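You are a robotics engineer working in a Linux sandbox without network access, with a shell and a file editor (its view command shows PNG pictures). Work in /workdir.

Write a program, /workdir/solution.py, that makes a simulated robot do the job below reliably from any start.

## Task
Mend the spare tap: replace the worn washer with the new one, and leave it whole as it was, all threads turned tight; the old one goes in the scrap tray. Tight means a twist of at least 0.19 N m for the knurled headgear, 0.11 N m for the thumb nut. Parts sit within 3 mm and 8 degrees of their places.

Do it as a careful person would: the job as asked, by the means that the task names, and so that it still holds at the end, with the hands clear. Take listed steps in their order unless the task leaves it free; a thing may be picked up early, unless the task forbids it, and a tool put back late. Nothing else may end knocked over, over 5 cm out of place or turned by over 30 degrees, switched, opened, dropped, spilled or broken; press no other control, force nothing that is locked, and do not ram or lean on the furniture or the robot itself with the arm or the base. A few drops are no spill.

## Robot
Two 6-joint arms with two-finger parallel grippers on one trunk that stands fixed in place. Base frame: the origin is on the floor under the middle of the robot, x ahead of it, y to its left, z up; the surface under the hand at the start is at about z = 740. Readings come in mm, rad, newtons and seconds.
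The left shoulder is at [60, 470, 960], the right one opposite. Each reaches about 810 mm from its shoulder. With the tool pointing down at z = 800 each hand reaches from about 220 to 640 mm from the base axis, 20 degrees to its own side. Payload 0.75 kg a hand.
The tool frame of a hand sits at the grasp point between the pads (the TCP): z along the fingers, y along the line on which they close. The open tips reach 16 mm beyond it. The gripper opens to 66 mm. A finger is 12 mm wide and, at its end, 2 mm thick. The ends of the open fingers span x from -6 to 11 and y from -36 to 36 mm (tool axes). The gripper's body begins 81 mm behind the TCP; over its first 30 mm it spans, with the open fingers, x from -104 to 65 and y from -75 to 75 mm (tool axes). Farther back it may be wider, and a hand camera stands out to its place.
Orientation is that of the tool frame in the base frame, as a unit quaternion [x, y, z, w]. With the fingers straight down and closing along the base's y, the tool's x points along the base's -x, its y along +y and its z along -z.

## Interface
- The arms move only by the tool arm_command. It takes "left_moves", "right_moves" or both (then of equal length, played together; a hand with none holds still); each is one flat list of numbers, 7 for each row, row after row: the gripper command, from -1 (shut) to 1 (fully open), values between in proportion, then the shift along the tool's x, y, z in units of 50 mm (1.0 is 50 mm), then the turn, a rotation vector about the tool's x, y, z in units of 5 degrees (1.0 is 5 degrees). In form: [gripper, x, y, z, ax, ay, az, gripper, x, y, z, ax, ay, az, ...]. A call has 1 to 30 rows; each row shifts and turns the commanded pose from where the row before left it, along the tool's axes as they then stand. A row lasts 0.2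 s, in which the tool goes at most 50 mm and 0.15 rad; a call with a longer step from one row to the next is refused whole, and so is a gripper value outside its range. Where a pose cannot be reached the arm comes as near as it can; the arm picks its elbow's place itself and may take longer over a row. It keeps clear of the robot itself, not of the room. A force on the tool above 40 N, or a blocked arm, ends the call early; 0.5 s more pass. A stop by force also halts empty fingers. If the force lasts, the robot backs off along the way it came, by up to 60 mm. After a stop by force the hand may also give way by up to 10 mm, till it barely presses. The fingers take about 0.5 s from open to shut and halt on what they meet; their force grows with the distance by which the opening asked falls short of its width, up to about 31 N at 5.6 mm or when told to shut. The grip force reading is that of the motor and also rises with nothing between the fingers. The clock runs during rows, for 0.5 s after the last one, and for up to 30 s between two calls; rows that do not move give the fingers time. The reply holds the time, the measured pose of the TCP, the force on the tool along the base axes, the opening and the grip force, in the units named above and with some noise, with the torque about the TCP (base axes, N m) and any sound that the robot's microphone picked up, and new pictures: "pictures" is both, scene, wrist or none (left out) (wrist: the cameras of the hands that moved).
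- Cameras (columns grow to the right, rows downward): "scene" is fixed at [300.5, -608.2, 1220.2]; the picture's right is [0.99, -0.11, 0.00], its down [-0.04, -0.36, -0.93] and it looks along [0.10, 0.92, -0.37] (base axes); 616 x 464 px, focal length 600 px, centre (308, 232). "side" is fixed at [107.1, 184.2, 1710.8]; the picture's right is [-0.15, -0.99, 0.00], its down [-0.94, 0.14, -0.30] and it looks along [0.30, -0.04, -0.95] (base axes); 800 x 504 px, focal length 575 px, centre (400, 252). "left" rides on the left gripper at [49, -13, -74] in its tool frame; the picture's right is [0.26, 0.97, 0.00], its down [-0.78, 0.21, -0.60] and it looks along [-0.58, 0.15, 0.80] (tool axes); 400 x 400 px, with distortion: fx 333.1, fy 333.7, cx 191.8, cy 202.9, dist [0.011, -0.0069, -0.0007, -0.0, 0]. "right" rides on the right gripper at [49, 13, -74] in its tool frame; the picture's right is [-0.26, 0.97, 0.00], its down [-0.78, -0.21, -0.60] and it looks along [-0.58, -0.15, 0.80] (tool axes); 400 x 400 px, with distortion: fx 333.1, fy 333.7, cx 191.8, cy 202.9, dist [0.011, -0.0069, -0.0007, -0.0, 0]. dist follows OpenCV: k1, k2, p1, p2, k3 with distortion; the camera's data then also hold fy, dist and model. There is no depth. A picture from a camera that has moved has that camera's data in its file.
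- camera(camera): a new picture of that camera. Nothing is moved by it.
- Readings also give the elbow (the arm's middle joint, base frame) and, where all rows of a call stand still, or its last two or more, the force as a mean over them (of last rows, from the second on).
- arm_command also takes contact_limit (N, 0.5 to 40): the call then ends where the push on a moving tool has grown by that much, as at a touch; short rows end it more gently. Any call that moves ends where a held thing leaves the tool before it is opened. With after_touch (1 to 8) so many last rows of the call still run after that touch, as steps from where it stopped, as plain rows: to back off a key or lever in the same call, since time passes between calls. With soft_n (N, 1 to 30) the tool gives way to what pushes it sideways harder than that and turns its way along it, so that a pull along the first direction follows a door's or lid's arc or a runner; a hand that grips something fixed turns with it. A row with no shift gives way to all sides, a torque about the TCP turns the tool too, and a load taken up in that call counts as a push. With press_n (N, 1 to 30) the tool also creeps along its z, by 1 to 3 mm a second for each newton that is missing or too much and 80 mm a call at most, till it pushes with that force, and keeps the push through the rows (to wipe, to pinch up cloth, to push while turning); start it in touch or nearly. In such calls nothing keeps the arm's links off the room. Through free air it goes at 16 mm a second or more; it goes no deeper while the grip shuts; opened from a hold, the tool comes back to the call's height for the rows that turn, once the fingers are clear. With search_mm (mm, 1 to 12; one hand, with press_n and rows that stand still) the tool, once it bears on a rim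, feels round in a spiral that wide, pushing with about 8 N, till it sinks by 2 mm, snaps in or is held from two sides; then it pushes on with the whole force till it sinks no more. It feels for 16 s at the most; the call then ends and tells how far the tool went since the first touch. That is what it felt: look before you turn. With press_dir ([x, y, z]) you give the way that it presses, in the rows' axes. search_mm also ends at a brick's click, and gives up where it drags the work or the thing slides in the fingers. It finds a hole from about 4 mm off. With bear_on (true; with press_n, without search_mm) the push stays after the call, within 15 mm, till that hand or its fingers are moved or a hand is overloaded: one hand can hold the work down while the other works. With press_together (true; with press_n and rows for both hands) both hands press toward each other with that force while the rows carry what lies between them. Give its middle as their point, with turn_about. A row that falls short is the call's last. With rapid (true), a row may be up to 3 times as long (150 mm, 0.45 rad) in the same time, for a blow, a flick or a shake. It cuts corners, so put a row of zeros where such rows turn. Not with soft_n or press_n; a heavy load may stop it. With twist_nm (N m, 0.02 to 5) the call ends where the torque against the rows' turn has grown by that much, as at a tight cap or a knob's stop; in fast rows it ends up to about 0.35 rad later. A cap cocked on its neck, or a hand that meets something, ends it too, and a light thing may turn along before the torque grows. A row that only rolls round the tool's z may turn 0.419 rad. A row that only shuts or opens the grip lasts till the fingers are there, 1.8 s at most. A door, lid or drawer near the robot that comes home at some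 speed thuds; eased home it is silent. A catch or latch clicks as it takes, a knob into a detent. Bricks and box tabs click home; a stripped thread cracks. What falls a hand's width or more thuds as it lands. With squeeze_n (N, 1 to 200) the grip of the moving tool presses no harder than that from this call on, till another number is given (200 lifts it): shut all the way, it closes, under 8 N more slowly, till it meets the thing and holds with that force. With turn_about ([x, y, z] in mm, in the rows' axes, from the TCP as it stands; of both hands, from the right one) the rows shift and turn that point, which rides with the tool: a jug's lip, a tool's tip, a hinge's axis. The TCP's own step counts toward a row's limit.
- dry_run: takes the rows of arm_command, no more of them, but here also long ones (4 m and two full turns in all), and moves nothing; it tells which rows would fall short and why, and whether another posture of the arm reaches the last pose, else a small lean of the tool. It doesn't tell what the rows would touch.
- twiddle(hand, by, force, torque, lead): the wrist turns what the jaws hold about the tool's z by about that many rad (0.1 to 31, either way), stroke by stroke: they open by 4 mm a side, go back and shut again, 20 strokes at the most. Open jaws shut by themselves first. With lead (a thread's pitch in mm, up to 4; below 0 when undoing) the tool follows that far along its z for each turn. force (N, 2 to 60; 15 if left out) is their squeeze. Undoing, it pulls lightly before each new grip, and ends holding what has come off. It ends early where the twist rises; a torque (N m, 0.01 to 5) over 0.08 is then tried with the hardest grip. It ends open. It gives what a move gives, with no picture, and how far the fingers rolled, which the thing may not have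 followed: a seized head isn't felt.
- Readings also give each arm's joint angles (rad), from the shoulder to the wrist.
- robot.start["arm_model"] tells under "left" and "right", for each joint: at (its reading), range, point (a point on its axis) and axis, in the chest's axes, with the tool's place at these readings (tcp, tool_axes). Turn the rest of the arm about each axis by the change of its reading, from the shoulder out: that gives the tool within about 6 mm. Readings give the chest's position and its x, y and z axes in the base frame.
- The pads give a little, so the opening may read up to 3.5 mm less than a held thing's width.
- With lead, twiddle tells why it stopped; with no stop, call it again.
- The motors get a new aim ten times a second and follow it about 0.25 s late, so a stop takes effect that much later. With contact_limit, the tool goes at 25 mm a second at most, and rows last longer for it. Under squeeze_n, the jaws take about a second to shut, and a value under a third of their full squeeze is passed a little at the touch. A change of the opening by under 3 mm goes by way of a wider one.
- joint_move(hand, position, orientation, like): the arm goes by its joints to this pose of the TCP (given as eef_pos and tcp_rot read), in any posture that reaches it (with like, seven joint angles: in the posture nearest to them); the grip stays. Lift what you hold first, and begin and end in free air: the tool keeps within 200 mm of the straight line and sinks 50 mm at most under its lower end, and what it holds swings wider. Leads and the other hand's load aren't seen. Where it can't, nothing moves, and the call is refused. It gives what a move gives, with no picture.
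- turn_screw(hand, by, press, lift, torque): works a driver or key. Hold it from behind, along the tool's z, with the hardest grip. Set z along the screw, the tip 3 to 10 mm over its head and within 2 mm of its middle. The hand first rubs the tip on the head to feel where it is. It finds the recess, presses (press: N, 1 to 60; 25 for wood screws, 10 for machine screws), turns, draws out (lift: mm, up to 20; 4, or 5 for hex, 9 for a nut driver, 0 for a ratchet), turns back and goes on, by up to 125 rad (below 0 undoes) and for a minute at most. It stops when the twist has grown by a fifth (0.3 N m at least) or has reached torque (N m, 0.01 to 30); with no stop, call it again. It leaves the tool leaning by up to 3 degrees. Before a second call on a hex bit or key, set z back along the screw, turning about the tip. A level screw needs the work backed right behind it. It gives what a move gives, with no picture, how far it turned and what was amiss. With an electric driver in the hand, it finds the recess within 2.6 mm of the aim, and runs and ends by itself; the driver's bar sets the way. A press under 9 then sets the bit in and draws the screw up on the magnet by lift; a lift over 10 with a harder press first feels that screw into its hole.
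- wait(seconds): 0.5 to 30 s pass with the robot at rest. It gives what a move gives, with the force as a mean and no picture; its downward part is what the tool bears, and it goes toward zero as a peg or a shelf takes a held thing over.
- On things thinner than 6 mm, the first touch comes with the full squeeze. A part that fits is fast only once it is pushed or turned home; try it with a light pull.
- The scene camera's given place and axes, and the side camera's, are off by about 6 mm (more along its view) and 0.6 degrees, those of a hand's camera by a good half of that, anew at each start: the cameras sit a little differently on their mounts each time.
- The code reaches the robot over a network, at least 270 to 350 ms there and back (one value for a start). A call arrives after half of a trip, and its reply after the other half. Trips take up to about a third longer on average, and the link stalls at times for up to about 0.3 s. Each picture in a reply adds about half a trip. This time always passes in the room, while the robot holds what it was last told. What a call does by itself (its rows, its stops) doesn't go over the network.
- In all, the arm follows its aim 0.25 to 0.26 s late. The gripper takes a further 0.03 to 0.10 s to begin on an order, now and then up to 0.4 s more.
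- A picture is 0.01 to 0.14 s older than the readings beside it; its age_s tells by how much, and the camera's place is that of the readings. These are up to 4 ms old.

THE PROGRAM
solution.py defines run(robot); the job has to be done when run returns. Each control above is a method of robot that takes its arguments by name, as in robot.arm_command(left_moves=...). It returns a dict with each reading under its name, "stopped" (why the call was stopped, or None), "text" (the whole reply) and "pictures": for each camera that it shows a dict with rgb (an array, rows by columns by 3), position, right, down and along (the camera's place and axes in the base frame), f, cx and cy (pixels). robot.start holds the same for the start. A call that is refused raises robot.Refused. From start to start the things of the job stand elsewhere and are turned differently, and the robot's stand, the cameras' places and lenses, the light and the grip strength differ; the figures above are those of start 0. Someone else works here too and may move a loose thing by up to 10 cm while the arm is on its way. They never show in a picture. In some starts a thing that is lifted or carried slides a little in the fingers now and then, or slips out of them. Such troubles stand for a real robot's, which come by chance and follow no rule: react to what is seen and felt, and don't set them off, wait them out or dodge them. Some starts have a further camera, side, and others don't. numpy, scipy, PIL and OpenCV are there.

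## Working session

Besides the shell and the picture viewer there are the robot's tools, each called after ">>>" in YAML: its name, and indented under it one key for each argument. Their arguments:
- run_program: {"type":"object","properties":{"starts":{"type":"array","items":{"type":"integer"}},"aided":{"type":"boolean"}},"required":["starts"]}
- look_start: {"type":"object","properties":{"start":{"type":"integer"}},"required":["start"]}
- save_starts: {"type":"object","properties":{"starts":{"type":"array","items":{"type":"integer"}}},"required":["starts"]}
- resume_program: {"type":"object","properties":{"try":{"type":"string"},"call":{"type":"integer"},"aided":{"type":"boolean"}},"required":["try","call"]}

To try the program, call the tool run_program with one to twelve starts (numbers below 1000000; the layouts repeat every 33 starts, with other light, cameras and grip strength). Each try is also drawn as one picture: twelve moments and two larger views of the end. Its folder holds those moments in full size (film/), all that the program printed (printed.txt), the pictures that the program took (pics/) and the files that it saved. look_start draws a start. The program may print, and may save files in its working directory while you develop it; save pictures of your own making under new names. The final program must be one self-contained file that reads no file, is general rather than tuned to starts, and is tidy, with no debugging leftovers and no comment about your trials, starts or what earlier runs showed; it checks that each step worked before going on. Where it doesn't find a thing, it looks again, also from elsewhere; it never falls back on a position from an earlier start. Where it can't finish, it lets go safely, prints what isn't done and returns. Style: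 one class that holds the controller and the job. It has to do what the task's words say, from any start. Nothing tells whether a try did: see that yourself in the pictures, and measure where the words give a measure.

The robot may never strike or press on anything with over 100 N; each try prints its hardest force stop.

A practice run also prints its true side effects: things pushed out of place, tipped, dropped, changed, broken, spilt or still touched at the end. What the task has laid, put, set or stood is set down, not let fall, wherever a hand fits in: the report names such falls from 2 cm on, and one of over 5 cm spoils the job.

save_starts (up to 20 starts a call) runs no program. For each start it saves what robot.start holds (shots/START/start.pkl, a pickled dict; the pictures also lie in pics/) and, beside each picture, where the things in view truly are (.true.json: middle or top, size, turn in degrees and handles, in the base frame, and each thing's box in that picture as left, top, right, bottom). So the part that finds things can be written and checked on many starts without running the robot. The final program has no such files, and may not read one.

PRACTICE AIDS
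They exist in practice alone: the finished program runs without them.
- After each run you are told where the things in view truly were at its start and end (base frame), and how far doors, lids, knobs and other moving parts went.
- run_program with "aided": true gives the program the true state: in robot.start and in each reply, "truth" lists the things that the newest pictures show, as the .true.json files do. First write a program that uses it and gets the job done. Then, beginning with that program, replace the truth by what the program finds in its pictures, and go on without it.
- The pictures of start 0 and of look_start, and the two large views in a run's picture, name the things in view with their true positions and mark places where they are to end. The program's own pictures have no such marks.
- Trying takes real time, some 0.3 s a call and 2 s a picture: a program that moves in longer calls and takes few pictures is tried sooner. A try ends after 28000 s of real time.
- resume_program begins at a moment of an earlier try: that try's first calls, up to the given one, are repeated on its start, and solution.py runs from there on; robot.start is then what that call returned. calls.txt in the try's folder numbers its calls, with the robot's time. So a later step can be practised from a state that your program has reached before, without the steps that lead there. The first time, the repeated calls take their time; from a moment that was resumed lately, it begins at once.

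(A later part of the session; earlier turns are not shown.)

```bash
cd /workdir && cat dev/see.py
```

```text
from geo import *


def lathe(*profile):
    """Points of a convex turned body, given as (radius, height) pairs."""
    angles = np.arange(48) * np.pi / 24
    return np.vstack([np.c_[r * np.cos(angles), r * np.sin(angles), np.full(48, z)] for r, z in profile])


def block(xs, ys, zs, rounding=None):
    corners = np.array(np.meshgrid(xs, ys, zs), float).reshape(3, -1).T
    return corners if rounding is None else (corners[:, None] + rounding[::3]).reshape(-1, 3)


def ball(radius):
    return lathe(*[(radius * np.cos(a), radius * np.sin(a)) for a in np.linspace(-1.4, 1.4, 7)])


def cross(base):
    arm = block((10, 26.3), (-1.9, 1.9), (base + 4.1, base + 7.9), ball(3.7))
    arms = [("red", arm @ turn(UP * k * np.pi / 2)) for k in range(4)]
    return [("red", lathe((11.5, base), (11.5, base + 12.4)))] + arms


def washer(colour, foot):
    return [(colour, lathe((12.6, 6), (12.6, 8))), (foot, lathe((12.5, 0), (12.5, 6))),
            (colour, lathe((5.6, 8), (5.6, 38), (4.6, 39)))]


# A shape is a list of convex pieces, each with its colour (None: any), standing on z = 0.
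SHAPES = {
    "nut": [("brass", lathe((11.4, 0), (11.4, 14), (7, 16))), ("blue", lathe((6.05, 16.5)))],
    "handle": cross(0) + [(None, block((-4.9, 4.9), (-4.9, 4.9), (12.5,)))],
    "bell": [("pale", lathe((17, 36.3), (13, 39), (7, 40))), ("dull", lathe((7, 40.1))),
             (None, lathe((24, 0), (24, 24), (21, 33), (17, 36.3)))],
    "headgear": [("brass", lathe((19.2, 8), (19.2, 22))), ("brass", lathe((13, 0), (13, 8))),
                 ("brass", lathe((12, 22), (12, 35), (9, 38))), ("brass", lathe((6, 38), (6, 54))),
                 ("brass", block((-4, 4), (-4, 4), (54, 66))), ("brass", lathe((2.9, 66), (2.9, 75), (2, 76)))],
    "worn washer": washer("green", None),
    "new washer": washer("brass", None),
    "tray": [("dark", block((-32, 32), (-49.5, 49.5), (0, 26), lathe((10, 0))))],
    "body": [("blue", block((-30, 95), (-45, 45), (0, 5))), ("blue", block((18, 42), (-67, 67), (0, 3))),
             (None, lathe((20, 5), (25, 72), (25, 78))), (None, lathe((27, 5), (18, 66)) + [62, 0, 0]),
             (None, block((0, 62), (-18, 18), (25, 70))), ("brass", block((-55, -25), (-4, 4), (50, 58))),
             (None, block((-75, -20), (-11, 11), (25, 60)))],
}
SHAPES["spindle"] = SHAPES["headgear"][:2:-1]
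SHAPES["tap"] = SHAPES["body"] + cross(124) + [(None, lathe((24, 78), (24, 112))), (None, lathe((12, 137), (12, 153)))]


def height_of(name):
    return max(points[:, 2].max() for _, points in SHAPES[name])


def radius_of(name):
    return max(np.hypot(points[:, 0], points[:, 1]).max() for _, points in SHAPES[name])


def rests(name):
    """The ways in which a thing may stand on the bench."""
    yaws = np.arange(0, {"handle": 90, "tray": 180, "tap": 360}.get(name, 1), 15)
    return [upright(UP * BENCH, yaw) for yaw in np.radians(yaws)]


def ramp(values, low, high):
    return np.clip((values - low) / (high - low), 0, 1)


def colour_maps(smooth):
    """How much each pixel looks like each material, with the bench's wood as the white balance."""
    r, g, b = smooth.transpose(2, 0, 1)
    wooden = (r > 1.27 * b) & (r < 2.2 * b) & (r < 1.45 * g) & (g > 60)
    levels = np.log(smooth + 6)
    r, light, b = (levels - np.median(levels[wooden] if wooden.sum() > 500 else levels.reshape(-1, 3), axis=0)).transpose(2, 0, 1)
    warm, yellow = r - light, light - b
    red, blue = ramp(warm, 0.3, 0.6), ramp(-yellow, 0.26, 0.42)
    grey = ramp(-yellow - warm, 0.12, 0.24) * (1 - blue)
    pale = grey * ramp(light, -0.6, -0.3)
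    glare = ramp(g, 215, 240) * ramp(light, 0.3, 0.45) * np.maximum(ramp(yellow, -0.14, -0.08), ramp(cv2.blur(pale, (61, 61)), 0.25, 0.15))
    return {"red": red, "blue": blue, "green": ramp(-warm, 0.24, 0.4) * ramp(yellow, -0.25, -0.15),
            "brass": np.maximum(ramp(yellow, 0.06, 0.26) * (1 - red) * ramp(warm, -0.3, -0.2), glare),
            "pale": pale, "dull": 1 - pale, "dark": grey * ramp(-light, -0.1, 0.1),
            "wood": ramp(-abs(yellow) - abs(warm), -0.2, -0.14) * ramp(light, -0.8, -0.6)}


def make_view(picture):
    rgb = np.asarray(picture["rgb"], np.float32)
    smooth = cv2.GaussianBlur(rgb, (0, 0), 0.7)
    return SimpleNamespace(
        smooth=smooth, maps=colour_maps(smooth),
        given=frame(picture["position"], square([picture[k] for k in ("right", "down", "along")])),
        focal=np.array([picture["f"], picture.get("fy", picture["f"])]),
        centre=np.array([picture["cx"], picture["cy"]]), dist=np.array(picture.get("dist", np.zeros(5)), float))


def finger_depths(view, camera, width):
    """For each pixel, the depth at which a finger blocks the sight; camera is in the tool's frame."""
    pixels = np.indices(view.smooth.shape[:2])[::-1].transpose(1, 2, 0)
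    rays = np.dstack([(pixels - view.centre) / view.focal, np.ones(pixels.shape[:2])]) @ camera[:3, :3].T
    depths = np.full(pixels.shape[:2], np.inf)
    for side in (-1, 1):
        faces = np.array([[0, -side, -0.09], [0, side, 0.42], [-1, 0, 0.34], [1, 0, 0.24], [0, 0, 1]])
        limits = np.array([-1.2 - width / 2, 9.2 + width / 2, 7.5, 12.8, 16])
        slopes = rays @ faces.T
        crossings = (limits - faces @ camera[:3, 3]) / np.where(slopes == 0, 1e-9, slopes)
        near, far = np.where(slopes < 0, crossings, 0).max(-1), np.where(slopes < 0, np.inf, crossings).min(-1)
        depths = np.minimum(depths, np.where(near < far, near, np.inf))
    return depths


def project(view, points, camera=None):
    camera = view.pose if camera is None else camera
    local = (np.asarray(points, float) - camera[:3, 3]) @ camera[:3, :3]
    depth = np.maximum(local[..., 2], 1.0)
    x, y = np.clip(local[..., 0] / depth, -2, 2), np.clip(local[..., 1] / depth, -2, 2)
    k1, k2, p1, p2, k3 = view.dist
    r = x * x + y * y
    gain = 1 + r * (k1 + r * (k2 + r * k3))
    bent = [x * gain + 2 * p1 * x * y + p2 * (r + 2 * x * x), y * gain + p1 * (r + 2 * y * y) + 2 * p2 * x * y]
    return np.stack(bent, -1) * view.focal + view.centre


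def on_level(view, pixel, height):
    flat = cv2.undistortPoints(((np.asarray(pixel, float) - view.centre) / view.focal).reshape(1, 1, 2), np.eye(3), view.dist)
    ray = view.pose[:3, :3] @ np.r_[flat.ravel(), 1]
    return view.pose[:3, 3] + ray * (height - view.pose[2, 3]) / min(ray[2], -0.05)


def depth_of(points, camera):
    return (points - camera[:3, 3]) @ camera[:3, 2]


def sample(image, pixels, order=1):
    return ndimage.map_coordinates(image, [pixels[..., 1], pixels[..., 0]], order=order, mode="nearest")


def inside(view, pixels):
    return ((pixels > 3) & (pixels < np.array(view.smooth.shape[1::-1]) - 4)).all(-1)


def find_edges(view, camera, points, tangents, reach, signal, inner, outer):
    """Looks across an outline (inside on the tangent's left) for a drop in signal from an inner to an outer area."""
    pixels = project(view, points, camera)
    along = project(view, points + 0.1 * tangents, camera) - pixels
    normals = along[:, ::-1] * [-1, 1] / (np.linalg.norm(along, axis=1, keepdims=True) + 1e-9)
    steps = np.arange(-reach - 3, reach + 3.01, 0.5)
    track = pixels[:, None] + normals[:, None] * steps[:, None]
    values = sample(signal, track)
    drop = np.roll(values, 2, 1) - np.roll(values, -2, 1)
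    valid = (np.roll(sample(inner, track), 5, 1) > 0.5) & (np.roll(sample(outer, track), -5, 1) > 0.5)
    valid &= inside(view, track) & (drop >= np.roll(drop, 1, 1)) & (drop >= np.roll(drop, -1, 1))
    valid[:, :6] = valid[:, -6:] = False
    best = np.where(valid, drop * (1 - 0.4 * abs(steps) / reach), 0).argmax(1)
    rows = np.arange(len(best))
    found = valid[rows, best] & (drop[rows, best] > 0.04)
    change = sum(np.gradient(sample(view.smooth[..., c], track), axis=1) ** 2 for c in range(3))
    best = (change * (abs(np.arange(len(steps)) - best[:, None]) <= 3)).argmax(1).clip(1, len(steps) - 2)
    before, peak, after = (change[rows, best + i] for i in (-1, 0, 1))
    shift = steps[best] + 0.25 * np.clip((before - after) / (before - 2 * peak + after - 1e-9), -1, 1)
    return np.c_[points, pixels + normals * shift[:, None], normals][found & (peak >= before) & (peak >= after)]


def misfit(view, camera, edges):
    return ((project(view, edges[:, :3], camera) - edges[:, 3:5]) * edges[:, 5:]).sum(1)


def line(start, end, count, trim=0.08):
    start, end = np.array(start, float), np.array(end, float)
    points = start + (end - start) * np.linspace(trim, 1 - trim, count)[:, None]
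    return points, np.tile((end - start) / np.linalg.norm(end - start), (count, 1))


def ring(centre, radius):
    spokes = lathe((1, 0))[::3]
    return np.array(centre) + radius * spokes, np.cross(UP, spokes)


def outline(pieces):
    return [np.vstack(column) for column in zip(*pieces)]


def plate_edges(view, camera, reach):
    """Edges of the blue base plate, its lugs, its screws and the nut's blue dot; camera is in the tap's frame."""
    sides = []
    for x0, x1, y0, y1, top, skip in ((-30, 95, -44.9, 44.9, 5, None), (18, 42, 45, 67, 3.1, 0), (18, 42, -67, -45, 3.1, 2)):
        corners = np.array([[x0, y0], [x1, y0], [x1, y1], [x0, y1], [x0, y0]], float)
        for i in set(range(4)) - {skip}:
            a, b = corners[i:i + 2]
            height = 1.9 if (camera[:2, 3] - a) @ [b[1] - a[1], a[0] - b[0]] > 0 else top
            sides.append(line([*a, height], [*b, height], int(np.linalg.norm(b - a) / 3.3)))
    red, blueness = view.smooth[..., 0] / 255, (view.smooth[..., 2] - view.smooth[..., 0]) / 255
    blue, wood = view.maps["blue"], view.maps["wood"]
    screws = outline([ring((30, y, 6.4), 4.45) for y in (-57, 57)])
    return np.vstack([find_edges(view, camera, *outline(sides), reach, blueness, blue, wood),
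                      find_edges(view, camera, *screws, reach, red, red + 0.15, blue),
                      find_edges(view, camera, *ring((0, 0, 153), 6), reach, blueness, blue, 1 - blue)])


def finger_edges(view, camera, reach):
    pieces = []
    for side in (-1, 1):
        path = np.array([[12.5, 10.4, -4.7], [8.45, 2, 15.3], [8.45, 0, 15.3], [-1.5, 0, 15.3], [-8.3, 1.8, -4.7]])
        path[:, 1] = side * (path[:, 1] + view.width / 2)
        pieces += [line(*path[i:i + 2][::side], 10, 0.15) for i in (0, 2, 3)]
    light = view.smooth.max(-1) / 255
    return find_edges(view, camera, *outline(pieces), reach, -light, 0.775 - light, light + 0.165)


def draw(view, camera, shape):
    """Which piece of a shape shows at each pixel (-1: none), and the corners of each piece's outline."""
    labels, hulls = np.full(view.smooth.shape[:2], -1, np.int16), {}
    offsets = [points.mean(0) - camera[:3, 3] for _, points in shape]
    for index in np.argsort([-abs(offset[2]) - 0.01 * np.linalg.norm(offset) for offset in offsets]):
        points = shape[index][1]
        pixels = project(view, points, camera)
        hull = cv2.convexHull(pixels.astype(np.float32), clockwise=True, returnPoints=False).ravel()
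        cv2.fillConvexPoly(labels, np.rint(pixels[hull] * 16).astype(np.int32), int(index), shift=4)
        hulls[index] = points[hull]
    return labels, hulls


def shape_edges(view, camera, reach, shape):
    """The edges found where a shape's pieces border on another colour."""
    labels, hulls = draw(view, camera, shape)
    names = np.array([name or "any" for name, _ in shape] + ["around"])
    spacing = 2.5 * depth_of(np.zeros(3), camera) / view.focal[0]
    edges = [np.zeros((0, 7))]
    for index, hull in hulls.items():
        name = names[index]
        if name == "any":
            continue
        loop = np.vstack([hull, hull[:1]])
        way = np.r_[0, np.linalg.norm(np.diff(loop, axis=0), axis=1).cumsum()]
        marks = np.arange(0, way[-1], spacing)
        points, ahead = (np.transpose([np.interp(marks + on, way, column, period=way[-1]) for column in loop.T]) for on in (0, 0.2))
        pixels = project(view, points, camera)
        along = project(view, ahead, camera) - pixels
        across = 2 * along[:, ::-1] * [-1, 1] / (np.linalg.norm(along, axis=1, keepdims=True) + 1e-9)
        beyond = names[sample(labels, pixels + across, 0)]
        shown = (sample(labels, pixels - across, 0) == index) & (beyond != name) & (beyond != "any")
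        shown &= (beyond == "around") | (index > 0)
        shown &= sample(view.blocked, pixels, 0) > depth_of(points, camera)
        colour = view.maps[name]
        edges.append(find_edges(view, camera, points[shown], (ahead - points)[shown] * 5, reach, colour, colour, 1 - colour))
    return np.vstack(edges)


def stencil(view, camera, shape):
    """The areas (colour, mask) that a shape would show, and the band around it."""
    labels = draw(view, camera, shape)[0]
    names = np.array([name or "any" for name, _ in shape] + ["around"])
    areas = [(name, (names == name)[labels]) for name in sorted(set(names) - {"any", "around"})]
    away = cv2.distanceTransform((labels < 0).astype(np.uint8), cv2.DIST_L2, 3)
    return areas, (away > 1) & (away < 2.5 + 3 * view.focal[0] / max(depth_of(np.zeros(3), camera), 50))


def likeness(view, camera, shape):
    """From 0 to 1: how well the picture agrees with a shape; camera is in the shape's frame."""
    areas, band = stencil(view, camera, shape)
    middle = shape[0][1].mean(0)
    clear = view.blocked > depth_of(middle, camera) + 10
    if not inside(view, project(view, middle, camera)) or not (band & clear).any():
        return 0.0
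    shares = [view.maps[name][area & clear].sum() / max((area & clear).sum(), 0.5 * area.sum(), 1) for name, area in areas]
    framed = inside(view, project(view, np.vstack([points for _, points in shape]), camera)).mean()
    return float(np.prod(shares) ** (1 / len(shares)) * (1 - view.maps[shape[0][0]][band & clear].mean()) * framed ** 0.5)


def fit_pose(view, guess, doubt, measure, reaches, camera_of=lambda pose: pose, noise=0.33):
    """Moves a pose, by about doubt at most, until a known outline lies on the edges in a picture."""
    x = np.zeros(6)
    for reach in reaches:
        edges = measure(view, camera_of(nudged(guess, x * doubt)), reach)
        if len(edges) < 12:
            return None

        def residuals(x):
            return np.r_[misfit(view, camera_of(nudged(guess, x * doubt)), edges) * 2 / reach / noise, x]
        x = least_squares(residuals, x, loss="soft_l1", max_nfev=20).x
    pose = nudged(guess, x * doubt)
    errors = misfit(view, camera_of(pose), edges)
    good = abs(errors) < 2.5 * noise
    return SimpleNamespace(pose=pose, edges=edges[good], errors=errors[good], count=good.sum(), share=good.mean())


def weighed(view, fit, scatter):
    """A fitted camera pose, freed of its first guess, and a matrix that turns a departure from it into deviations."""
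    steps = np.r_[0.01, 0.01, 0.01, 1e-4, 1e-4, 1e-4]
    slopes = np.array([misfit(view, nudged(fit.pose, step), fit.edges) - fit.errors for step in np.diag(steps)]).T / steps / 0.3
    information = slopes.T @ slopes + np.diag(1e-4 / scatter ** 2)
    weight = np.linalg.inv(np.linalg.inv(information) + np.diag(scatter ** 2))
    return nudged(fit.pose, -np.linalg.solve(information, slopes.T @ fit.errors / 0.3)), np.linalg.cholesky((weight + weight.T) / 2).T


def fit_shape(view, shape, guess, doubt, camera, reaches):
    """The fitted pose of a shape, given in the same frame as the camera, with its likeness."""
    def camera_of(pose):
        return np.linalg.inv(pose) @ camera
    fit = fit_pose(view, guess, doubt, partial(shape_edges, shape=shape), reaches, camera_of, 0.8)
    pose = fit.pose if fit else guess
    return SimpleNamespace(pose=pose, score=likeness(view, camera_of(pose), shape) if fit else 0.0, fit=fit)


def slide(view, shape, pose):
    """Shifts a shape along the bench to where its colours match best nearby."""
    areas, band = stencil(view, np.linalg.inv(pose) @ view.pose, shape)
    left, top, width, height = cv2.boundingRect(band.astype(np.uint8))
    if not width:
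        return 0.0, pose
    margin = min(width, height) // 3 + 4
    layers = [(name, area / max(area.sum(), 1) / len(areas)) for name, area in areas] + [(shape[0][0], band / -band.sum())]
    response = 0
    for name, weights in layers:
        colour = np.pad(np.where(np.isinf(view.blocked), view.maps[name], 0.3), margin, constant_values=0.3)
        response = response + cv2.matchTemplate(
            colour[top:top + height + 2 * margin, left:left + width + 2 * margin].astype(np.float32),
            weights[top:top + height, left:left + width].astype(np.float32), cv2.TM_CCORR)
    _, score, _, corner = cv2.minMaxLoc(response)
    middle = carry(pose, shape[0][1].mean(0))
    return score, frame(on_level(view, project(view, middle) + corner - margin, middle[2]) - middle) @ pose


def locate(view, shape, rests):
    """The likely poses, best first, of a shape that rests in one of the given ways."""
    name, points = shape[0]
    middle = carry(rests[0], points.mean(0))
    size = 0.25 * np.ptp(points, axis=0).max() * view.focal[0] / (view.pose[2, 3] - middle[2])
    heat = cv2.GaussianBlur(view.maps[name] * np.isinf(view.blocked).astype(np.float32), (0, 0), size)
    peaks = np.argwhere((heat == ndimage.maximum_filter(heat, int(3 * size) + 1)) & (heat > 0.2))
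    found = []
    for pixel in sorted(peaks, key=lambda peak: -heat[tuple(peak)])[:10]:
        spot = on_level(view, pixel[::-1], middle[2])
        starts = [frame((spot - carry(rest, points.mean(0))) * [1, 1, 0]) @ rest for rest in rests]
        score, pose = max((slide(view, shape, start) for start in starts), key=lambda result: result[0])
        if score > 0.25:
            doubt = np.r_[5, 5, 1e-3, 1e-5, 1e-5, 0.15 if len(rests) > 1 else 1e-5]
            found.append(fit_shape(view, shape, slide(view, shape, pose)[1], doubt, view.pose, (6, 3, 2)))
    return sorted(found, key=lambda sighting: -sighting.score)


def screen(view, shape, pose):
    """Counts what lies behind a known thing, and the thing itself, as hidden."""
    covered = cv2.dilate((draw(view, np.linalg.inv(pose) @ view.pose, shape)[0] >= 0).astype(np.uint8), np.ones((7, 7)))
    view.blocked = np.where(covered, 0, view.blocked)


def square_scores(view, camera, angles):
    """How well the edges of the spindle's square show at each turn; camera is in the headgear's frame."""
    scores, light = [], np.log(view.smooth.sum(-1) + 30)
    for angle in angles:
        corners = np.array([[4, 4, 0], [-4, 4, 0], [-4, -4, 0], [4, -4, 0]]) @ turn(-UP * angle)
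        facing = [(camera[:3, 3] - (a + b) / 2) @ (a + b) > 0 for a, b in zip(corners, np.roll(corners, -1, 0))]
        pieces = []
        for i, (a, b) in enumerate(zip(corners, np.roll(corners, -1, 0))):
            pieces += [line(a + UP * z, b + UP * z, 10, 0.1) for z in (54, 65.7) if facing[i]]
            pieces += [line(a + UP * 54, a + UP * 66, 10, 0.1)] * int(facing[i] or facing[i - 1])
        points, tangents = outline(pieces)
        pixels = project(view, points, camera)
        along = project(view, points + 0.1 * tangents, camera) - pixels
        normals = along[:, ::-1] * [-1, 1] / np.linalg.norm(along, axis=1, keepdims=True)
        track = sample(light, pixels[:, None] + normals[:, None] * np.arange(-3, 3.1, 0.5)[:, None])
        steps = np.clip(track[:, 3:] - track[:, :-3], -0.25, 0.25).reshape(len(pieces), 10, -1)
        lengths = np.linalg.norm(along, axis=1).reshape(-1, 10).mean(1)
        scores.append(np.average(abs(steps.mean(1)).max(1), weights=lengths))
    return np.array(scores)
```

```bash
cd /workdir && sed -n 1,380p dev/job.py
```

```text
from see import *


def hand_points(opening):
    """Points on the underside of the open fingers, the gripper's body and its camera, in the tool's frame."""
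    fingers = [block((-2 - 0.34 * back, 9 + 0.24 * back), np.outer((-1, 1), (opening / 2, opening / 2 + 3 + 0.42 * back)).ravel(),
                     (FINGERTIP - back,)) for back in range(0, 91, 10)]
    body = block(np.linspace(-104, 65, 12), np.linspace(-75, 75, 11), (-81,))
    return np.vstack(fingers + [body, block((40, 60, 80), (-35, -13, 10), (-68,))])


class TapMender:
    def __init__(self, robot):
        self.robot = robot
        self.arms = {side: self.read_arm(side, model) for side, model in robot.start["arm_model"].items()}
        self.arm = self.arms["left"]
        self.take_in(robot.start)
        for arm in self.arms.values():
            arm.aim = arm.joints.copy()
        self.tap_guess = np.eye(4)
        self.tap_sights, self.finger_sights, self.survey = [], [], []
        self.mounted = ["worn washer", "headgear", "bell", "handle", "nut"]
        self.places = {}
        self.held, self.in_hand = None, None
        self.handle_yaw = 0.0
        self.cells = block(np.arange(100, 800, 5.0), np.arange(-400, 550, 5.0), (BENCH,)).reshape(190, 140, 3)

    # ---- kinematics

    def read_arm(self, side, model):
        chest = frame(self.robot.start["chest position"], square(self.robot.start["chest axes"]))
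        axes = np.array(model["axis"])[MOVING] @ chest[:3, :3].T
        return SimpleNamespace(
            side=side, at=np.array(model["at"])[MOVING], limits=np.array(model["range"])[MOVING],
            points=carry(chest, np.array(model["point"])[MOVING]), axes=axes / np.linalg.norm(axes, axis=1, keepdims=True),
            tool=chest @ frame(model["tcp"], square(model["tool_axes"])), grip=1.0, sag=SAG.copy(), errors=np.zeros(15))

    def forward(self, joints, arm=None):
        """The tool's pose and Jacobian at these joint angles."""
        arm = arm or self.arm
        pose, axes, points = np.eye(4), [], []
        for axis, point, angle in zip(arm.axes, arm.points, joints - arm.at):
            axes.append(pose[:3, :3] @ axis)
            points.append(carry(pose, point))
            spin = turn(axis * angle)
            pose = pose @ frame(point - spin @ point, spin)
        pose = pose @ arm.tool
        return pose, np.vstack([np.cross(axes, pose[:3, 3] - points).T, np.transpose(axes)])

    def inverse(self, pose, seed, arm=None):
        joints = np.array(seed, float)
        for _ in range(50):
            reached, jacobian = self.forward(joints, arm)
            step = np.linalg.lstsq(jacobian, gap(pose, reached), rcond=None)[0]
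            joints += step * min(1, 0.3 / (abs(step).max() + 1e-12))
            if abs(step).max() < 1e-6:
                joints[5] = wrap(joints[5])
                return joints
        return None

    def true_tool(self, joints, errors):
        """errors: five joint offsets, the bench's height, the camera's mount (six), the tap's x, y and yaw."""
        return raised(self.forward(joints + np.r_[0, errors[:5]])[0], errors[5])

    def tool(self):
        return self.true_tool(self.arm.joints, self.arm.errors)

    def tap(self, errors=None):
        errors = self.arm.errors if errors is None else errors
        return nudged(self.tap_guess, np.r_[errors[12:14], 0, 0, 0, errors[14]])

    def on_axis(self, height):
        return self.tap()[:3, 3] + UP * height

    def bearing(self, point):
        return np.arctan2(*(point - self.arm.points[1])[1::-1])

    def joints_for(self, pose):
        """The joint readings that put the tool at a pose, or None if it is out of reach."""
        arm = self.arm
        offsets, bearing = np.r_[0, arm.errors[:5]], self.bearing(pose[:3, 3])
        seed = np.r_[-bearing, 0.5, 1.3, 0, 1.3, wrap(yaw_of(pose) - bearing)]
        joints = self.inverse(raised(pose, -arm.errors[5]), seed)
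        if joints is None or (joints - offsets < arm.limits[:, 0] + 0.03).any() or (joints - offsets > arm.limits[:, 1] - 0.03).any():
            return None
        return joints - offsets

    # ---- motion

    def call(self, name, **arguments):
        reply = getattr(self.robot, name)(**arguments)
        if "left_eef_pos" in reply:
            self.take_in(reply)
        return reply

    def take_in(self, reply):
        self.now = reply
        for side, arm in self.arms.items():
            pose = frame(reply[side + "_eef_pos"], Rotation.from_quat(reply[side + "_tcp_rot"]).as_matrix())
            read = np.array(reply[side + "_joint angles"])[MOVING]
            solved = self.inverse(pose, read, arm)
            arm.joints = read if solved is None or abs(solved - read).max() > 0.02 else solved
            arm.width, arm.torque = reply[side + "_width"], reply[side + "_torque"][2]

    def rows_to(self, aim, speed=240):
        """Rows that lead the commanded pose along a straight line to that of these joint angles."""
        start = self.arm.aim
        first, last = self.forward(start)[0], self.forward(aim)[0]
        way = last[:3, 3] - first[:3, 3]
        count = int(np.ceil(max(np.linalg.norm(way) / (speed * 0.2), abs(aim - start).sum() / 0.14, 1e-6)))
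        rows, here = [], first
        for share in np.arange(1, count + 1) / count:
            there = frame(first[:3, 3] + way * share, self.forward(start + (aim - start) * share)[0][:3, :3])
            step = np.linalg.inv(here) @ there
            rows.append(np.r_[self.arm.grip, step[:3, 3] / 50, np.degrees(turn_of(step[:3, :3])) / 5])
            here = there
        self.arm.aim = aim
        return rows

    def still(self, count):
        return [np.r_[self.arm.grip, np.zeros(6)]] * count

    def play(self, rows, **options):
        """Runs rows; False if they were cut short."""
        arm = self.arm
        for first in range(0, len(rows), 30):
            reply = self.call("arm_command", **{arm.side + "_moves": np.ravel(rows[first:first + 30]).tolist()}, **options)
            cut = bool(reply["stopped"]) or any("out of reach" in key for key in reply)
            if cut:
                arm.aim = arm.joints + arm.sag
            if self.held and arm.width < 0.5 * PARTS[self.held].width:
                raise Setback(f"the {self.held} slipped from the fingers")
            if cut:
                return False
        return True

    def drive(self, joints, speed=240, free=True):
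        """Pushes each joint through its friction to its goal and then takes the push off, so that it stays there."""
        arm = self.arm
        change, lag = joints - arm.joints, arm.aim - arm.joints
        arm.sag = np.clip(arm.sag, lag - STICK, lag + STICK)
        far = abs(change) > 0.02
        push = np.where(far, SLIDE, STICK) * np.clip(change / 0.001, -1, 1)
        rows = self.rows_to(arm.joints + arm.sag + push) + self.rows_to(joints + arm.sag + push, speed)
        if not self.play(rows + self.still(2) + self.rows_to(joints + arm.sag)):
            return False
        if free:
            arm.sag[:3] += (0.4 * np.clip(joints - arm.joints, -0.01, 0.01) * far)[:3]
        return True

    def move(self, pose, speed=240, free=True):
        joints = self.joints_for(pose)
        if joints is None:
            raise Setback("a place is out of reach")
        if not self.drive(joints, speed, free):
            raise Setback("the arm was stopped on its way")

    def miss(self, pose):
        """How far the foot of what is held (or else the fingertips) is from where a tool pose wants it."""
        point = frame(self.in_hand[:3, 3] if self.held else UP * 10)
        return gap(pose @ point, self.tool() @ point)

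    def trim(self, pose):
        """Makes a small move with the shoulder and the wrist alone, at the price of a slight lean."""
        miss, tool = self.miss(pose), self.tool()
        lever = tool[:3, :3] @ (self.in_hand[:3, 3] if self.held else UP * 10)
        jacobian = self.forward(self.arm.joints + np.r_[0, self.arm.errors[:5]])[1]
        jacobian[:3] += np.cross(jacobian[3:].T, lever).T
        change = np.zeros(6)
        change[FINE] = np.linalg.solve(jacobian[[0, 1, 2, 5]][:, FINE], miss[[0, 1, 2, 5]] * [1, 1, abs(miss[2]) > 0.8, 1])
        if not self.drive(self.arm.joints + change, 30, free=False):
            raise Setback("the arm was stopped on its way")

    def settle(self, pose, across=0.4, along=1.3, tries=7):
        for _ in range(tries):
            miss = self.miss(pose)
            if np.linalg.norm(miss[:3]) > 8.5 or np.hypot(*miss[3:5]) > 0.022:
                self.move(pose, 100)
            elif np.hypot(*miss[:2]) > across or abs(miss[2]) > along or abs(miss[5]) > 0.025:
                self.trim(pose)
            else:
                return

    def sink(self, pose):
        """Goes down to a pose; False if something holds the hand up."""
        if self.miss(pose)[2] < -9:
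            self.move(pose, 40, free=False)
        for _ in range(2):
            if self.miss(pose)[2] < -1.5:
                self.trim(pose)
        return self.miss(pose)[2] > -2.5

    def clear_height(self):
        """The height of the TCP at which the fingers and their load pass over the tap and the loose parts."""
        top = max([85] + [PARTS[name].seat + height_of(name) for name in self.mounted])
        return top + 12 + max(FINGERTIP, self.in_hand[2, 3] if self.held else 0)

    def travel(self, pose):
        """Goes up, across and down to a pose."""
        here, height = self.tool(), max(self.clear_height(), pose[2, 3] - BENCH)
        if apart(here[:3, 3], pose[:3, 3]) > 12 or abs(gap(pose, here)[3:]).max() > 0.2:
            if here[2, 3] < BENCH + self.clear_height() - 4:
                self.move(at_height(here, self.clear_height()))
            if pose[2, 3] < BENCH + height - 1:
                self.move(at_height(pose, height))
        self.move(pose)

        self.arm.grip = float(np.clip(2 * opening / OPEN - 1, -1, 1))
        if opening:
            self.held = None
        self.play(self.still(2))

    def roll(self, angle, **options):
        """Rolls the tool about its own axis, anticlockwise from above; False if it was stopped."""
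        count = int(np.ceil(abs(angle) / 0.41))
        self.arm.aim = self.arm.aim + np.r_[np.zeros(5), angle]
        return self.play([np.r_[self.arm.grip, np.zeros(5), -np.degrees(angle / count) / 5]] * count + self.still(1), **options)

    # ---- looking

    def look(self):
        arm = self.arm
        view = make_view(self.call("camera", camera=arm.side)["pictures"][arm.side])
        view.joints, view.width = arm.joints.copy(), arm.width
        view.mount = np.linalg.inv(self.forward(view.joints)[0]) @ view.given
        return self.placed(view)

    def placed(self, view):
        """Sets a view's camera pose by the newest calibration."""
        view.camera = nudged(view.mount, self.arm.errors[6:12])
        view.pose = self.true_tool(view.joints, self.arm.errors) @ view.camera
        view.blocked = finger_depths(view, view.camera, view.width)
        return view

    def look_down(self, reach, bearing, height):
        """A picture of the bench from a place given by its distance and bearing from the shoulder."""
        out, slope = np.array([np.cos(bearing), np.sin(bearing), 0]), 0.21
        along, right = out * np.sin(slope) - UP * np.cos(slope), np.cross(UP, out)
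        camera = frame(self.arm.points[1] + reach * out, np.c_[right, np.cross(along, right), along])
        self.travel(at_height(camera, height) @ np.linalg.inv(self.camera_mount))
        self.survey.append(self.look())
        return self.survey[-1]

    def spot(self, view, name):
        """The best sighting of a loose thing on the bench in one picture."""
        screen(view, self.tap_shape(), self.tap())
        for other, pose in self.places.items():
            if other not in (name, "tray") and likeness(view, np.linalg.inv(pose) @ view.pose, SHAPES[other]) > 0.7:
                screen(view, SHAPES[other], pose)
        sightings = locate(view, SHAPES[name], rests(name))
        return sightings[0] if sightings else SimpleNamespace(pose=None, score=0.0)

    def search(self, name):
        """Looks over the whole bench for a loose thing."""
        best = SimpleNamespace(pose=None, score=0.0)
        for reach, height in ((390, 400), (300, 330), (470, 300)):
            for bearing in self.bearing(self.tap()[:3, 3]) + np.array([0, -0.28, 0.28, 0.56, -0.56]):
                best = max(best, self.spot(self.look_down(reach, bearing, height), name), key=lambda sighting: sighting.score)
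                if best.score > 0.8:
                    break
            if best.score > 0.6:
                self.places[name] = best.pose
                return
        raise Setback(f"the {name} is nowhere to be seen")

    def tap_shape(self):
        stack = [(None, points + UP * PARTS[name].seat) for name in self.mounted for _, points in SHAPES[name]]
        return SHAPES["body"] + stack

    # ---- getting one's bearings

    def sight(self, view, kind, guess, doubt, measure, reaches, scatter):
        """Fits a camera pose to a known outline and keeps it, with its weight, for the calibration."""
        fit = fit_pose(view, guess, doubt, measure, reaches)
        if fit and fit.count > 40 and fit.share > 0.7:
            kind.append((view, *weighed(view, fit, scatter)))

    def calibrate(self):
        """Finds the errors of the joint readings and the camera's mount, and the tap's pose, from all sights so far."""
        doubt = np.r_[np.radians([1, 1, 3, 2, 3]), 10, 4, 4, 4, np.radians([0.3] * 3), 30, 30, 0.3]

        def residuals(x):
            errors = x * doubt
            to_tap = np.linalg.inv(self.tap(errors))
            return np.concatenate(
                [x] + [weight @ gap(to_tap @ self.true_tool(view.joints, errors) @ nudged(view.mount, errors[6:12]), pose)
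                       for view, pose, weight in self.tap_sights]
                + [weight @ gap(nudged(view.mount, errors[6:12]), pose) for view, pose, weight in self.finger_sights])
        result = least_squares(residuals, self.arm.errors / doubt, loss="soft_l1", f_scale=2, max_nfev=15)
        self.arm.errors = result.x * doubt
        return np.sqrt(np.mean(result.fun ** 2))

    def study_tap(self, yaw, back, height):
        """Takes one calibration picture of the tap's base plate and of the fingers."""
        self.travel(self.tap() @ downward(UP * height, np.radians(yaw)) @ frame([back, 0, 0]))
        view = self.look()
        self.sight(view, self.finger_sights, view.camera, np.r_[4, 4, 4, np.radians([0.3] * 3)], finger_edges,
                   (8, 3, 2) if self.finger_sights else (35, 20, 8, 3, 2), np.r_[0.3, 0.3, 0.3, np.radians([0.5] * 3)])
        reaches = (30, 18, 10, 5, 3, 2) if len(self.tap_sights) < 3 else (10, 5, 3, 2)
        self.sight(view, self.tap_sights, np.linalg.inv(self.tap()) @ view.pose,
                   np.r_[10, 10, 10, np.radians([3] * 3)] * reaches[0] / 30, plate_edges, reaches,
                   np.r_[0.3, 0.3, 0.3, np.radians([0.06] * 3)])
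        return self.calibrate()

    def get_bearings(self):
        self.arm = self.arms["right"]
        self.move(downward(self.arm.points[1] + [190, 70, 140], 0.3))
        self.arm = self.arms["left"]
        self.camera_mount = self.look().mount
        self.tap_sights, self.finger_sights, self.survey, self.arm.errors = [], [], [], np.zeros(15)
        sightings = []
        for reach, height in ((390, 400), (320, 440), (460, 360)):
            for bearing in np.radians([-20, -36, -52, -68]):
                sightings += locate(self.look_down(reach, bearing, height), SHAPES["tap"], rests("tap"))
            best = max(sightings, key=lambda sighting: sighting.score, default=None)
            if best and best.score > 0.45:
                break
        else:
            raise Setback("the tap is nowhere to be seen")
        self.tap_guess = upright(best.pose[:3, 3], yaw_of(best.pose))
        for pose in ((-20, 40, 250), (0, 30, 215), (0, 90, 185), (0, 70, 260), (60, 20, 220), (-60, 70, 200),
                     (-120, 20, 220), (-90, 110, 185), (-170, 10, 200), (-45, 0, 195)):
            scatter = self.study_tap(*pose)
        if len(self.tap_sights) < 7 or not self.finger_sights or scatter > 2:
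            raise Setback("the pictures of the tap do not agree")
        for name in ("tray", "new washer"):
            best = max((self.spot(self.placed(view), name) for view in self.survey), key=lambda sighting: sighting.score)
            if best.score > 0.7:
                self.places[name] = best.pose
            else:
                self.search(name)

    # ---- room on the bench

    def heights(self, without):
        """A map of how high things may stand on the bench: 0 where bare wood was seen."""
        wood, paper = np.zeros((2,) + self.cells.shape[:2], bool)
        for view in self.survey:
            pixels = project(view, self.cells)
            seen = inside(view, pixels)
            wood |= seen & (sample(view.maps["wood"], pixels) > 0.5) & np.isinf(sample(view.blocked, pixels, 0))
            paper |= seen & (sample(view.maps["pale"] * (1 - view.maps["dark"]), pixels) > 0.5)
        sheet = ndimage.binary_opening(ndimage.binary_closing(paper & ~wood, iterations=2), iterations=5)
        heights = np.where(wood, 0, 50) + sheet * np.minimum(14 * ndimage.distance_transform_edt(sheet), 250)
        heights[self.cells[..., 0] < 210] = 100
        things = [(self.tap_shape(), self.tap())] + [(SHAPES[name], pose) for name, pose in self.places.items() if name != without]
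        if without in self.places:
            heights[apart(self.cells, self.places[without][:3, 3]) < radius_of(without) + 12] = 0
        for shape, pose in things:
            for _, points in shape:
                points = carry(pose, points)
                hull = cv2.convexHull(np.rint((points[:, :2] - self.cells[0, 0, :2]) / 5).astype(np.int32))
                heights = np.maximum(heights, cv2.fillConvexPoly(np.zeros(wood.shape), hull, points[:, 2].max() - BENCH))
        return heights

    def roomiest(self, choices, heights, opening):
        """Of some (cost, tool pose) choices, the cheapest that is well within reach and touches nothing."""
        points, heights = hand_points(opening), ndimage.maximum_filter(heights, 3)
        ranked = []
        for cost, pose in choices:
            hand = carry(pose, points)
            below = sample(heights, (hand[:, :2] - self.cells[0, 0, :2]) / 5, 0)
            depth = np.where(below > 0, below + 8 + BENCH - hand[:, 2], 0).clip(0)
            ranked.append((cost + 2 * depth.max() + 0.1 * depth.sum(), pose))
        for cost, pose in sorted(ranked, key=lambda choice: choice[0]):
            bearing = self.bearing(pose[:3, 3])
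            farther = frame([30 * np.cos(bearing), 30 * np.sin(bearing), 0]) @ at_height(pose, self.clear_height())
            if self.joints_for(farther) is not None and self.joints_for(pose) is not None:
                return cost, pose
        raise Setback("a place is out of reach")

    def rolls(self, point):
        """The yaws that the tool can take at a point, each with its cost."""
        return [(3 * abs(roll), self.bearing(point) + roll) for roll in np.radians(np.arange(-150, 151, 15))]

    def free_place(self, name):
        """The tool pose that stands the held part on a bare piece of bench near the tap."""
        heights = self.heights(name)
        room = 5 * ndimage.distance_transform_edt(heights == 0) - radius_of(name)
```

```bash
cd /workdir && sed -n 380,720p dev/job.py
```

```text
        room = 5 * ndimage.distance_transform_edt(heights == 0) - radius_of(name)
        reach = apart(self.cells, self.arm.points[1])
        costs = 0.15 * apart(self.cells, self.tap()[:3, 3]) + (45 - room).clip(0) + (reach - 520).clip(0) + (300 - reach).clip(0)
        costs[room < 15] = np.inf
        options = []
        for _ in range(6):
            cell = np.unravel_index(costs.argmin(), costs.shape)
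            if np.isfinite(costs[cell]):
                choices = [(costs[cell] + cost, self.carrying(self.cells[cell], yaw)) for cost, yaw in self.rolls(self.cells[cell])]
                options.append(self.roomiest(choices, heights, PARTS[name].opening))
            costs[apart(self.cells, self.cells[cell]) < 30] = np.inf
        if not options:
            raise Setback("there is no room on the bench")
        return min(options, key=lambda option: option[0])[1]

    # ---- handling

    @staticmethod
    def gripping(name, place, yaw, lean=0.0):
        """The tool pose that grips a part whose foot is at a place."""
        size = PARTS[name]
        return downward(place + UP * (size.hold - 10), yaw) @ frame(axes=turn([0, -lean, 0])) @ frame([-size.ahead, 0, -10])

    def carrying(self, place, yaw):
        """The tool pose that stands the held part at a place."""
        tool = np.linalg.inv(self.in_hand)
        return upright(place, yaw - yaw_of(tool)) @ tool

    def close_on(self, name, pose):
        self.set_grip(0)
        if abs(self.arm.width - PARTS[name].width) > 4:
            self.set_grip(PARTS[name].opening)
            raise Setback(f"the fingers missed the {name}")
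        self.held, self.in_hand = name, np.linalg.inv(self.tool()) @ pose

    def check_hold(self):
        """Measures anew how the part sits in the fingers."""
        view, name = self.look(), self.held
        twist = 0.08 if name == "handle" else 1e-5
        seen = fit_shape(view, SHAPES[name], self.in_hand, np.r_[1.5, 0.5, 2, 0.015, 0.03, twist], view.camera, (10, 5, 3, 2))
        if seen.score < 0.5:
            raise Setback(f"the {name} is not seen in the fingers")
        self.in_hand = seen.pose
        return view

    def best_grasp(self, name):
        pose = self.places[name]
        place, choices = pose[:3, 3], []
        for cost, yaw in self.rolls(place):
            if name == "handle":
                yaw += wrap(yaw_of(pose) + np.pi / 4 - yaw, np.pi / 2)
            leans = (0, 10, 20, 30, -10, -20) if "washer" in name else (0, 10)
            choices += [(cost + abs(lean) * (0.5 if "washer" in name else 4), self.gripping(name, place, yaw, np.radians(lean)))
                        for lean in leans]
        return self.roomiest(choices, self.heights(name), PARTS[name].opening)[1]

    def fetch(self, name):
        """Picks a part up from the bench, looking for it anew on the way down."""
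        self.set_grip(OPEN)
        for _ in range(5):
            if name not in self.places:
                self.search(name)
            expected, grasp = self.places[name], self.best_grasp(name)
            self.travel(raised(grasp, 65) @ frame([15, 0, 0]))
            seen = self.spot(self.look(), name)
            if seen.score < 0.6:
                del self.places[name]
                continue
            self.places[name] = seen.pose
            if abs(gap(seen.pose, expected)[:2]).max() < 10 and (name != "handle" or abs(wrap(gap(seen.pose, expected)[5], np.pi / 2)) < 0.3):
                break
        else:
            raise Setback(f"the {name} is not where it was seen")
        if name != "handle":
            seen.pose = upright(seen.pose[:3, 3], yaw_of(expected))
        relative = np.linalg.inv(upright(expected[:3, 3], yaw_of(seen.pose) - wrap(yaw_of(seen.pose) - yaw_of(expected), np.pi / 2))) @ grasp
        self.set_grip(PARTS[name].opening)
        self.settle(raised(seen.pose @ relative, height_of(name) + FINGERTIP + 6 - PARTS[name].hold), 1.5, 3, 3)
        self.move(seen.pose @ relative, 80)
        view = self.look()
        doubt = np.r_[3, 3, 1, 1e-5, 1e-5, 0.1 if name == "handle" else 1e-5]
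        seen = fit_shape(view, SHAPES[name], seen.pose, doubt, view.pose, (12, 6, 3, 2))
        if seen.score < 0.5:
            raise Setback(f"the {name} is not between the fingers")
        self.settle(seen.pose @ relative, 0.6, 1.5, 4)
        self.close_on(name, seen.pose)
        del self.places[name]
        self.move(raised(self.tool(), 25), 80)
        self.check_hold()

    def stand(self, pose):
        """Lowers the held part to a tool pose at which it stands, and lets go of it."""
        name = self.held
        place, yaw = (pose @ self.in_hand)[:3, 3], yaw_of(pose)
        self.travel(raised(pose, 30))
        self.check_hold()
        pose = self.carrying(place, yaw)
        self.move(raised(pose, 4), 80, free=False)
        if self.miss(pose)[2] < -9:
            raise Setback(f"something is in the way of the {name}")
        self.trim(raised(pose, -0.5))
        self.places[name] = self.tool() @ self.in_hand
        self.places[name] = upright(np.r_[self.places[name][:2, 3], place[2]], yaw_of(self.places[name]))
        self.set_grip(PARTS[name].opening)
        self.move(raised(self.tool(), 20), 80)
        self.move(at_height(self.tool(), self.clear_height()))

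    def scrap(self):
        """Stands the worn washer in the scrap tray and sees that it is there."""
        for _ in range(4):
            if "tray" not in self.places:
                self.search("tray")
            expected = self.places["tray"][:3, 3]
            choices = [(cost, self.carrying(expected + UP * 4, yaw)) for cost, yaw in self.rolls(expected)]
            pose = self.roomiest(choices, self.heights("tray"), PARTS["worn washer"].opening)[1]
            self.travel(at_height(pose, 175) @ frame([45, 0, 0]))
            view = self.look()
            screen(view, SHAPES["worn washer"], self.tool() @ self.in_hand)
            seen = self.spot(view, "tray")
            if seen.score < 0.6:
                del self.places["tray"]
                continue
            self.places["tray"] = seen.pose
            if apart(seen.pose[:3, 3], expected) < 12:
                return self.stand(pose)
        raise Setback("the tray is not where it was seen")

    # ---- work on the tap

    def facing(self, roll=0.0):
        return self.bearing(self.tap()[:3, 3]) + roll

    def inspect(self, name):
        """Looks at a part on the tap from above; returns its sighting."""
        size, shape = PARTS[name], SHAPES["spindle" if name == "headgear" else name]
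        self.travel(downward(self.on_axis(self.clear_height()), self.facing(-0.5)) @ frame([12, 0, 0]))
        view = self.look()
        doubt = np.r_[0.4, 0.4, 4, 1e-5, 1e-5, 0.15 if name == "handle" else 1e-5]
        starts = [upright(self.on_axis(size.seat + rise), yaw_of(rest)) for rise in (0, 6, 12) for rest in rests(name)]
        start = max(starts, key=lambda pose: likeness(view, np.linalg.inv(pose) @ view.pose, shape))
        seen = fit_shape(view, shape, start, doubt, view.pose, (8, 4, 2))
        seen.rise = seen.pose[2, 3] - BENCH - size.seat
        return seen

    def square_yaw(self):
        """The turn of the spindle's square on the tap, from three sides."""
        angles, scores = np.radians(np.arange(0, 90, 1.5)), 0
        for roll in (-1.1, -0.5, 0.1):
            self.travel(downward(self.on_axis(168), self.facing(roll)))
            view = self.look()
            scores += square_scores(view, frame(-self.on_axis(PARTS["headgear"].seat)) @ view.pose, angles)
        return angles[scores.argmax()]

    def reach_for(self, name, foot, yaw):
        """Comes down on a part of the tap with open fingers."""
        grasp = self.gripping(name, self.on_axis(foot), yaw)
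        self.set_grip(PARTS[name].opening)
        self.travel(at_height(grasp, self.clear_height()))
        self.settle(raised(grasp, 20), 1.2, 3, 3)
        self.move(grasp, 80)
        self.settle(grasp, 0.6, 1.5, 4)

    def regrip(self, name, foot, roll):
        """Lets go of a threaded part, rolls the wrist back and takes hold again."""
        self.set_grip(PARTS[name].opening)
        self.roll(roll - self.arm.joints[5])
        grasp = self.gripping(name, self.on_axis(foot), self.facing(roll))
        self.settle(downward(grasp[:3, 3], yaw_of(self.tool())), 1.0, 1.8, 3)
        self.close_on(name, upright(self.on_axis(foot), yaw_of(self.tool())))

    def comes_up(self):
        """Pulls lightly; True if the held part follows."""
        before = self.tool()
        for _ in range(2):
            self.trim(raised(before, 6))
            if self.tool()[2, 3] > before[2, 3] + 3.5:
                return True
        self.drive(self.arm.joints.copy(), free=False)
        return False

    def unscrew(self, name, rise):
        size, thread = PARTS[name], PARTS[name].thread
        self.reach_for(name, size.seat + rise, self.facing(-STROKE / 2))
        for _ in range(2 * int(thread.length / thread.pitch * 2 * np.pi / STROKE) + 4):
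            self.regrip(name, size.seat + min(rise, thread.length), -STROKE / 2)
            if rise >= thread.length and self.comes_up():
                return
            self.roll(STROKE)
            rise += thread.pitch * STROKE / (2 * np.pi)
        raise Setback(f"the {name} does not come undone")

    def take_from_tap(self, name):
        size, seen = PARTS[name], self.inspect(name)
        if seen.score < 0.4:
            raise Setback(f"the {name} is not seen on the tap")
        if size.thread:
            self.unscrew(name, seen.rise if seen.rise > 1.5 else 0)
        else:
            yaw = self.facing()
            if name == "handle":
                self.handle_yaw = yaw_of(seen.pose)
                yaw += wrap(self.handle_yaw + np.pi / 4 - yaw, np.pi / 2)
            self.reach_for(name, size.seat, yaw)
            self.close_on(name, upright(self.on_axis(size.seat), yaw_of(seen.pose)))
        self.mounted.remove(name)
        self.draw_out()
        self.check_hold()

    def draw_out(self):
        """Lifts the held part straight up until it is clear of the tap."""
        yaw, foot = yaw_of(self.tool()), (self.tool() @ self.in_hand)[2, 3] - BENCH
        top = PARTS[self.held].gates[0] + 5
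        for height in np.linspace(foot, top, int(max(top - foot, 0) / 14) + 2)[1:]:
            pose = self.carrying(self.on_axis(height), yaw)
            self.move(pose, 50, free=False)
            if np.hypot(*self.miss(pose)[:2]) > 1.5:
                self.trim(pose)
            if self.miss(pose)[2] > 7:
                raise Setback(f"the {self.held} sticks")
        self.move(at_height(self.tool(), self.clear_height()), 100)

    def thread_on(self, yaw, offset):
        """Lowers the held part through each of its gates on to the tap; False if it is held up."""
        size = PARTS[self.held]
        end = size.seat + (size.thread.length - 1 if size.thread else 0)
        for gate in size.gates:
            self.settle(self.carrying(self.on_axis(gate + 4) + offset, yaw))
            if not self.sink(self.carrying(self.on_axis(max(gate - 4, end)) + offset, yaw)):
                return False
        return self.sink(self.carrying(self.on_axis(end), yaw))

    def wrist_yaw(self, part_yaw, roll):
        """The tool's yaw near a roll at which the held part's cross or square has a given turn."""
        yaw = self.facing(roll)
        return yaw + wrap(part_yaw - yaw_of(self.carrying(np.zeros(3), yaw) @ self.in_hand), np.pi / 2)

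    def offer(self, name):
        """Brings the held part on to the tap, feeling around if it does not go on at once."""
        size = PARTS[name]
        ring = [0.9 * turn(UP * angle)[0] for angle in np.arange(4) * np.pi / 2]
        for offset in [np.zeros(3)] * 2 + ring:
            yaw = self.facing(STROKE / 2 - 0.8 * (name == "headgear") if size.thread else 0)
            self.travel(self.carrying(self.on_axis(size.gates[0] + 14), self.wrist_yaw(self.handle_yaw, 0) if name == "handle" else yaw))
            view = self.check_hold()
            if name == "headgear":
                angles = np.radians(np.arange(0, 90, 1.5))
                scores = square_scores(view, np.linalg.inv(self.in_hand) @ view.camera, angles)
                self.in_hand = self.in_hand @ upright(np.zeros(3), angles[scores.argmax()])
                yaw = self.wrist_yaw(self.handle_yaw, STROKE / 2 - 0.8)
            if name == "handle":
                yaw = self.wrist_yaw(self.handle_yaw, 0)
            if self.thread_on(yaw, offset) and (not size.thread or self.catches()):
                return
            self.draw_out()
        raise Setback(f"the {name} does not go on")

    def catches(self):
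        """Starts the held part on its thread; True if a light pull no longer lifts it."""
        self.roll(-STROKE / 2 - self.arm.joints[5], twist_nm=0.15)
        return not self.comes_up()

    def tighten(self, name):
        """Turns on in small steps until the twist, less the wrist's own friction, is well above what is asked."""
        size = PARTS[name]
        self.set_grip(size.opening)
        self.roll(1.5 - self.arm.joints[5])
        idle = []
        for _ in range(4):
            self.roll(-0.05)
            idle.append(self.arm.torque)
        self.regrip(name, size.seat, self.arm.joints[5] - 0.05)
        start, twists = self.tool()[:3, 3], [0]
        for _ in range(14):
            self.roll(-0.06)
            twists.append(self.arm.torque - np.mean(idle[1:]))
            if min(twists[-2:]) > 1.6 * size.thread.tight or apart(self.tool()[:3, 3], start) > 2:
                break
        return np.convolve(twists, [0.5, 0.5]).max() > 1.2 * size.thread.tight

    def screw_home(self, name, rise):
        size, thread = PARTS[name], PARTS[name].thread
        for _ in range(int(thread.length / thread.pitch * 2 * np.pi / STROKE) + 6):
            self.regrip(name, size.seat + max(rise, 0), STROKE / 2)
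            free = self.roll(-STROKE, twist_nm=0.15)
            rise -= thread.pitch * (STROKE / 2 - self.arm.joints[5]) / (2 * np.pi)
            if (not free or rise < -thread.pitch) and self.tighten(name):
                return
        raise Setback(f"the {name} does not come tight")

    def put_on(self, name):
        size = PARTS[name]
        if name == "handle":
            self.handle_yaw = self.square_yaw()
        if self.held != name:
            self.fetch(name)
        self.offer(name)
        self.mounted.append(name)
        if size.thread:
            self.screw_home(name, size.thread.length - 0.8 * size.thread.pitch)
        self.set_grip(size.opening)
        self.move(raised(self.tool(), 20), 60)
        seen = self.inspect(name)
        if name != "new washer" and (seen.score < 0.4 or abs(seen.rise) > 2.5):
            raise Setback(f"the {name} is not seated")

    def take_off(self, name):
        self.take_from_tap(name)
        if name == "worn washer":
            self.scrap()
        else:
            self.stand(self.free_place(name))

    def withdraw(self):
        if self.held:
            self.stand(self.free_place(self.held))
        self.move(at_height(self.tool(), max(self.clear_height(), self.tool()[2, 3] - BENCH)))
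        self.set_grip(OPEN)
        self.travel(downward(self.arm.points[1] + [290, -150, 100], 0))

    def mend(self):
        steps = [("finding the tap", self.get_bearings)]
        steps += [(f"taking off the {name}", partial(self.take_off, name)) for name in reversed(self.mounted)]
        steps += [(f"fitting the {name}", partial(self.put_on, name)) for name in ["new washer"] + self.mounted[1:]]
        while steps:
            try:
                steps[0][1]()
                steps.pop(0)
            except Setback as trouble:
                print(f"Stopped because {trouble}. Not done: {', '.join(title for title, _ in steps)}.")
                break
        self.withdraw()
        if not steps:
            print("The tap is mended.")


def run(robot):
    TapMender(robot).mend()
```

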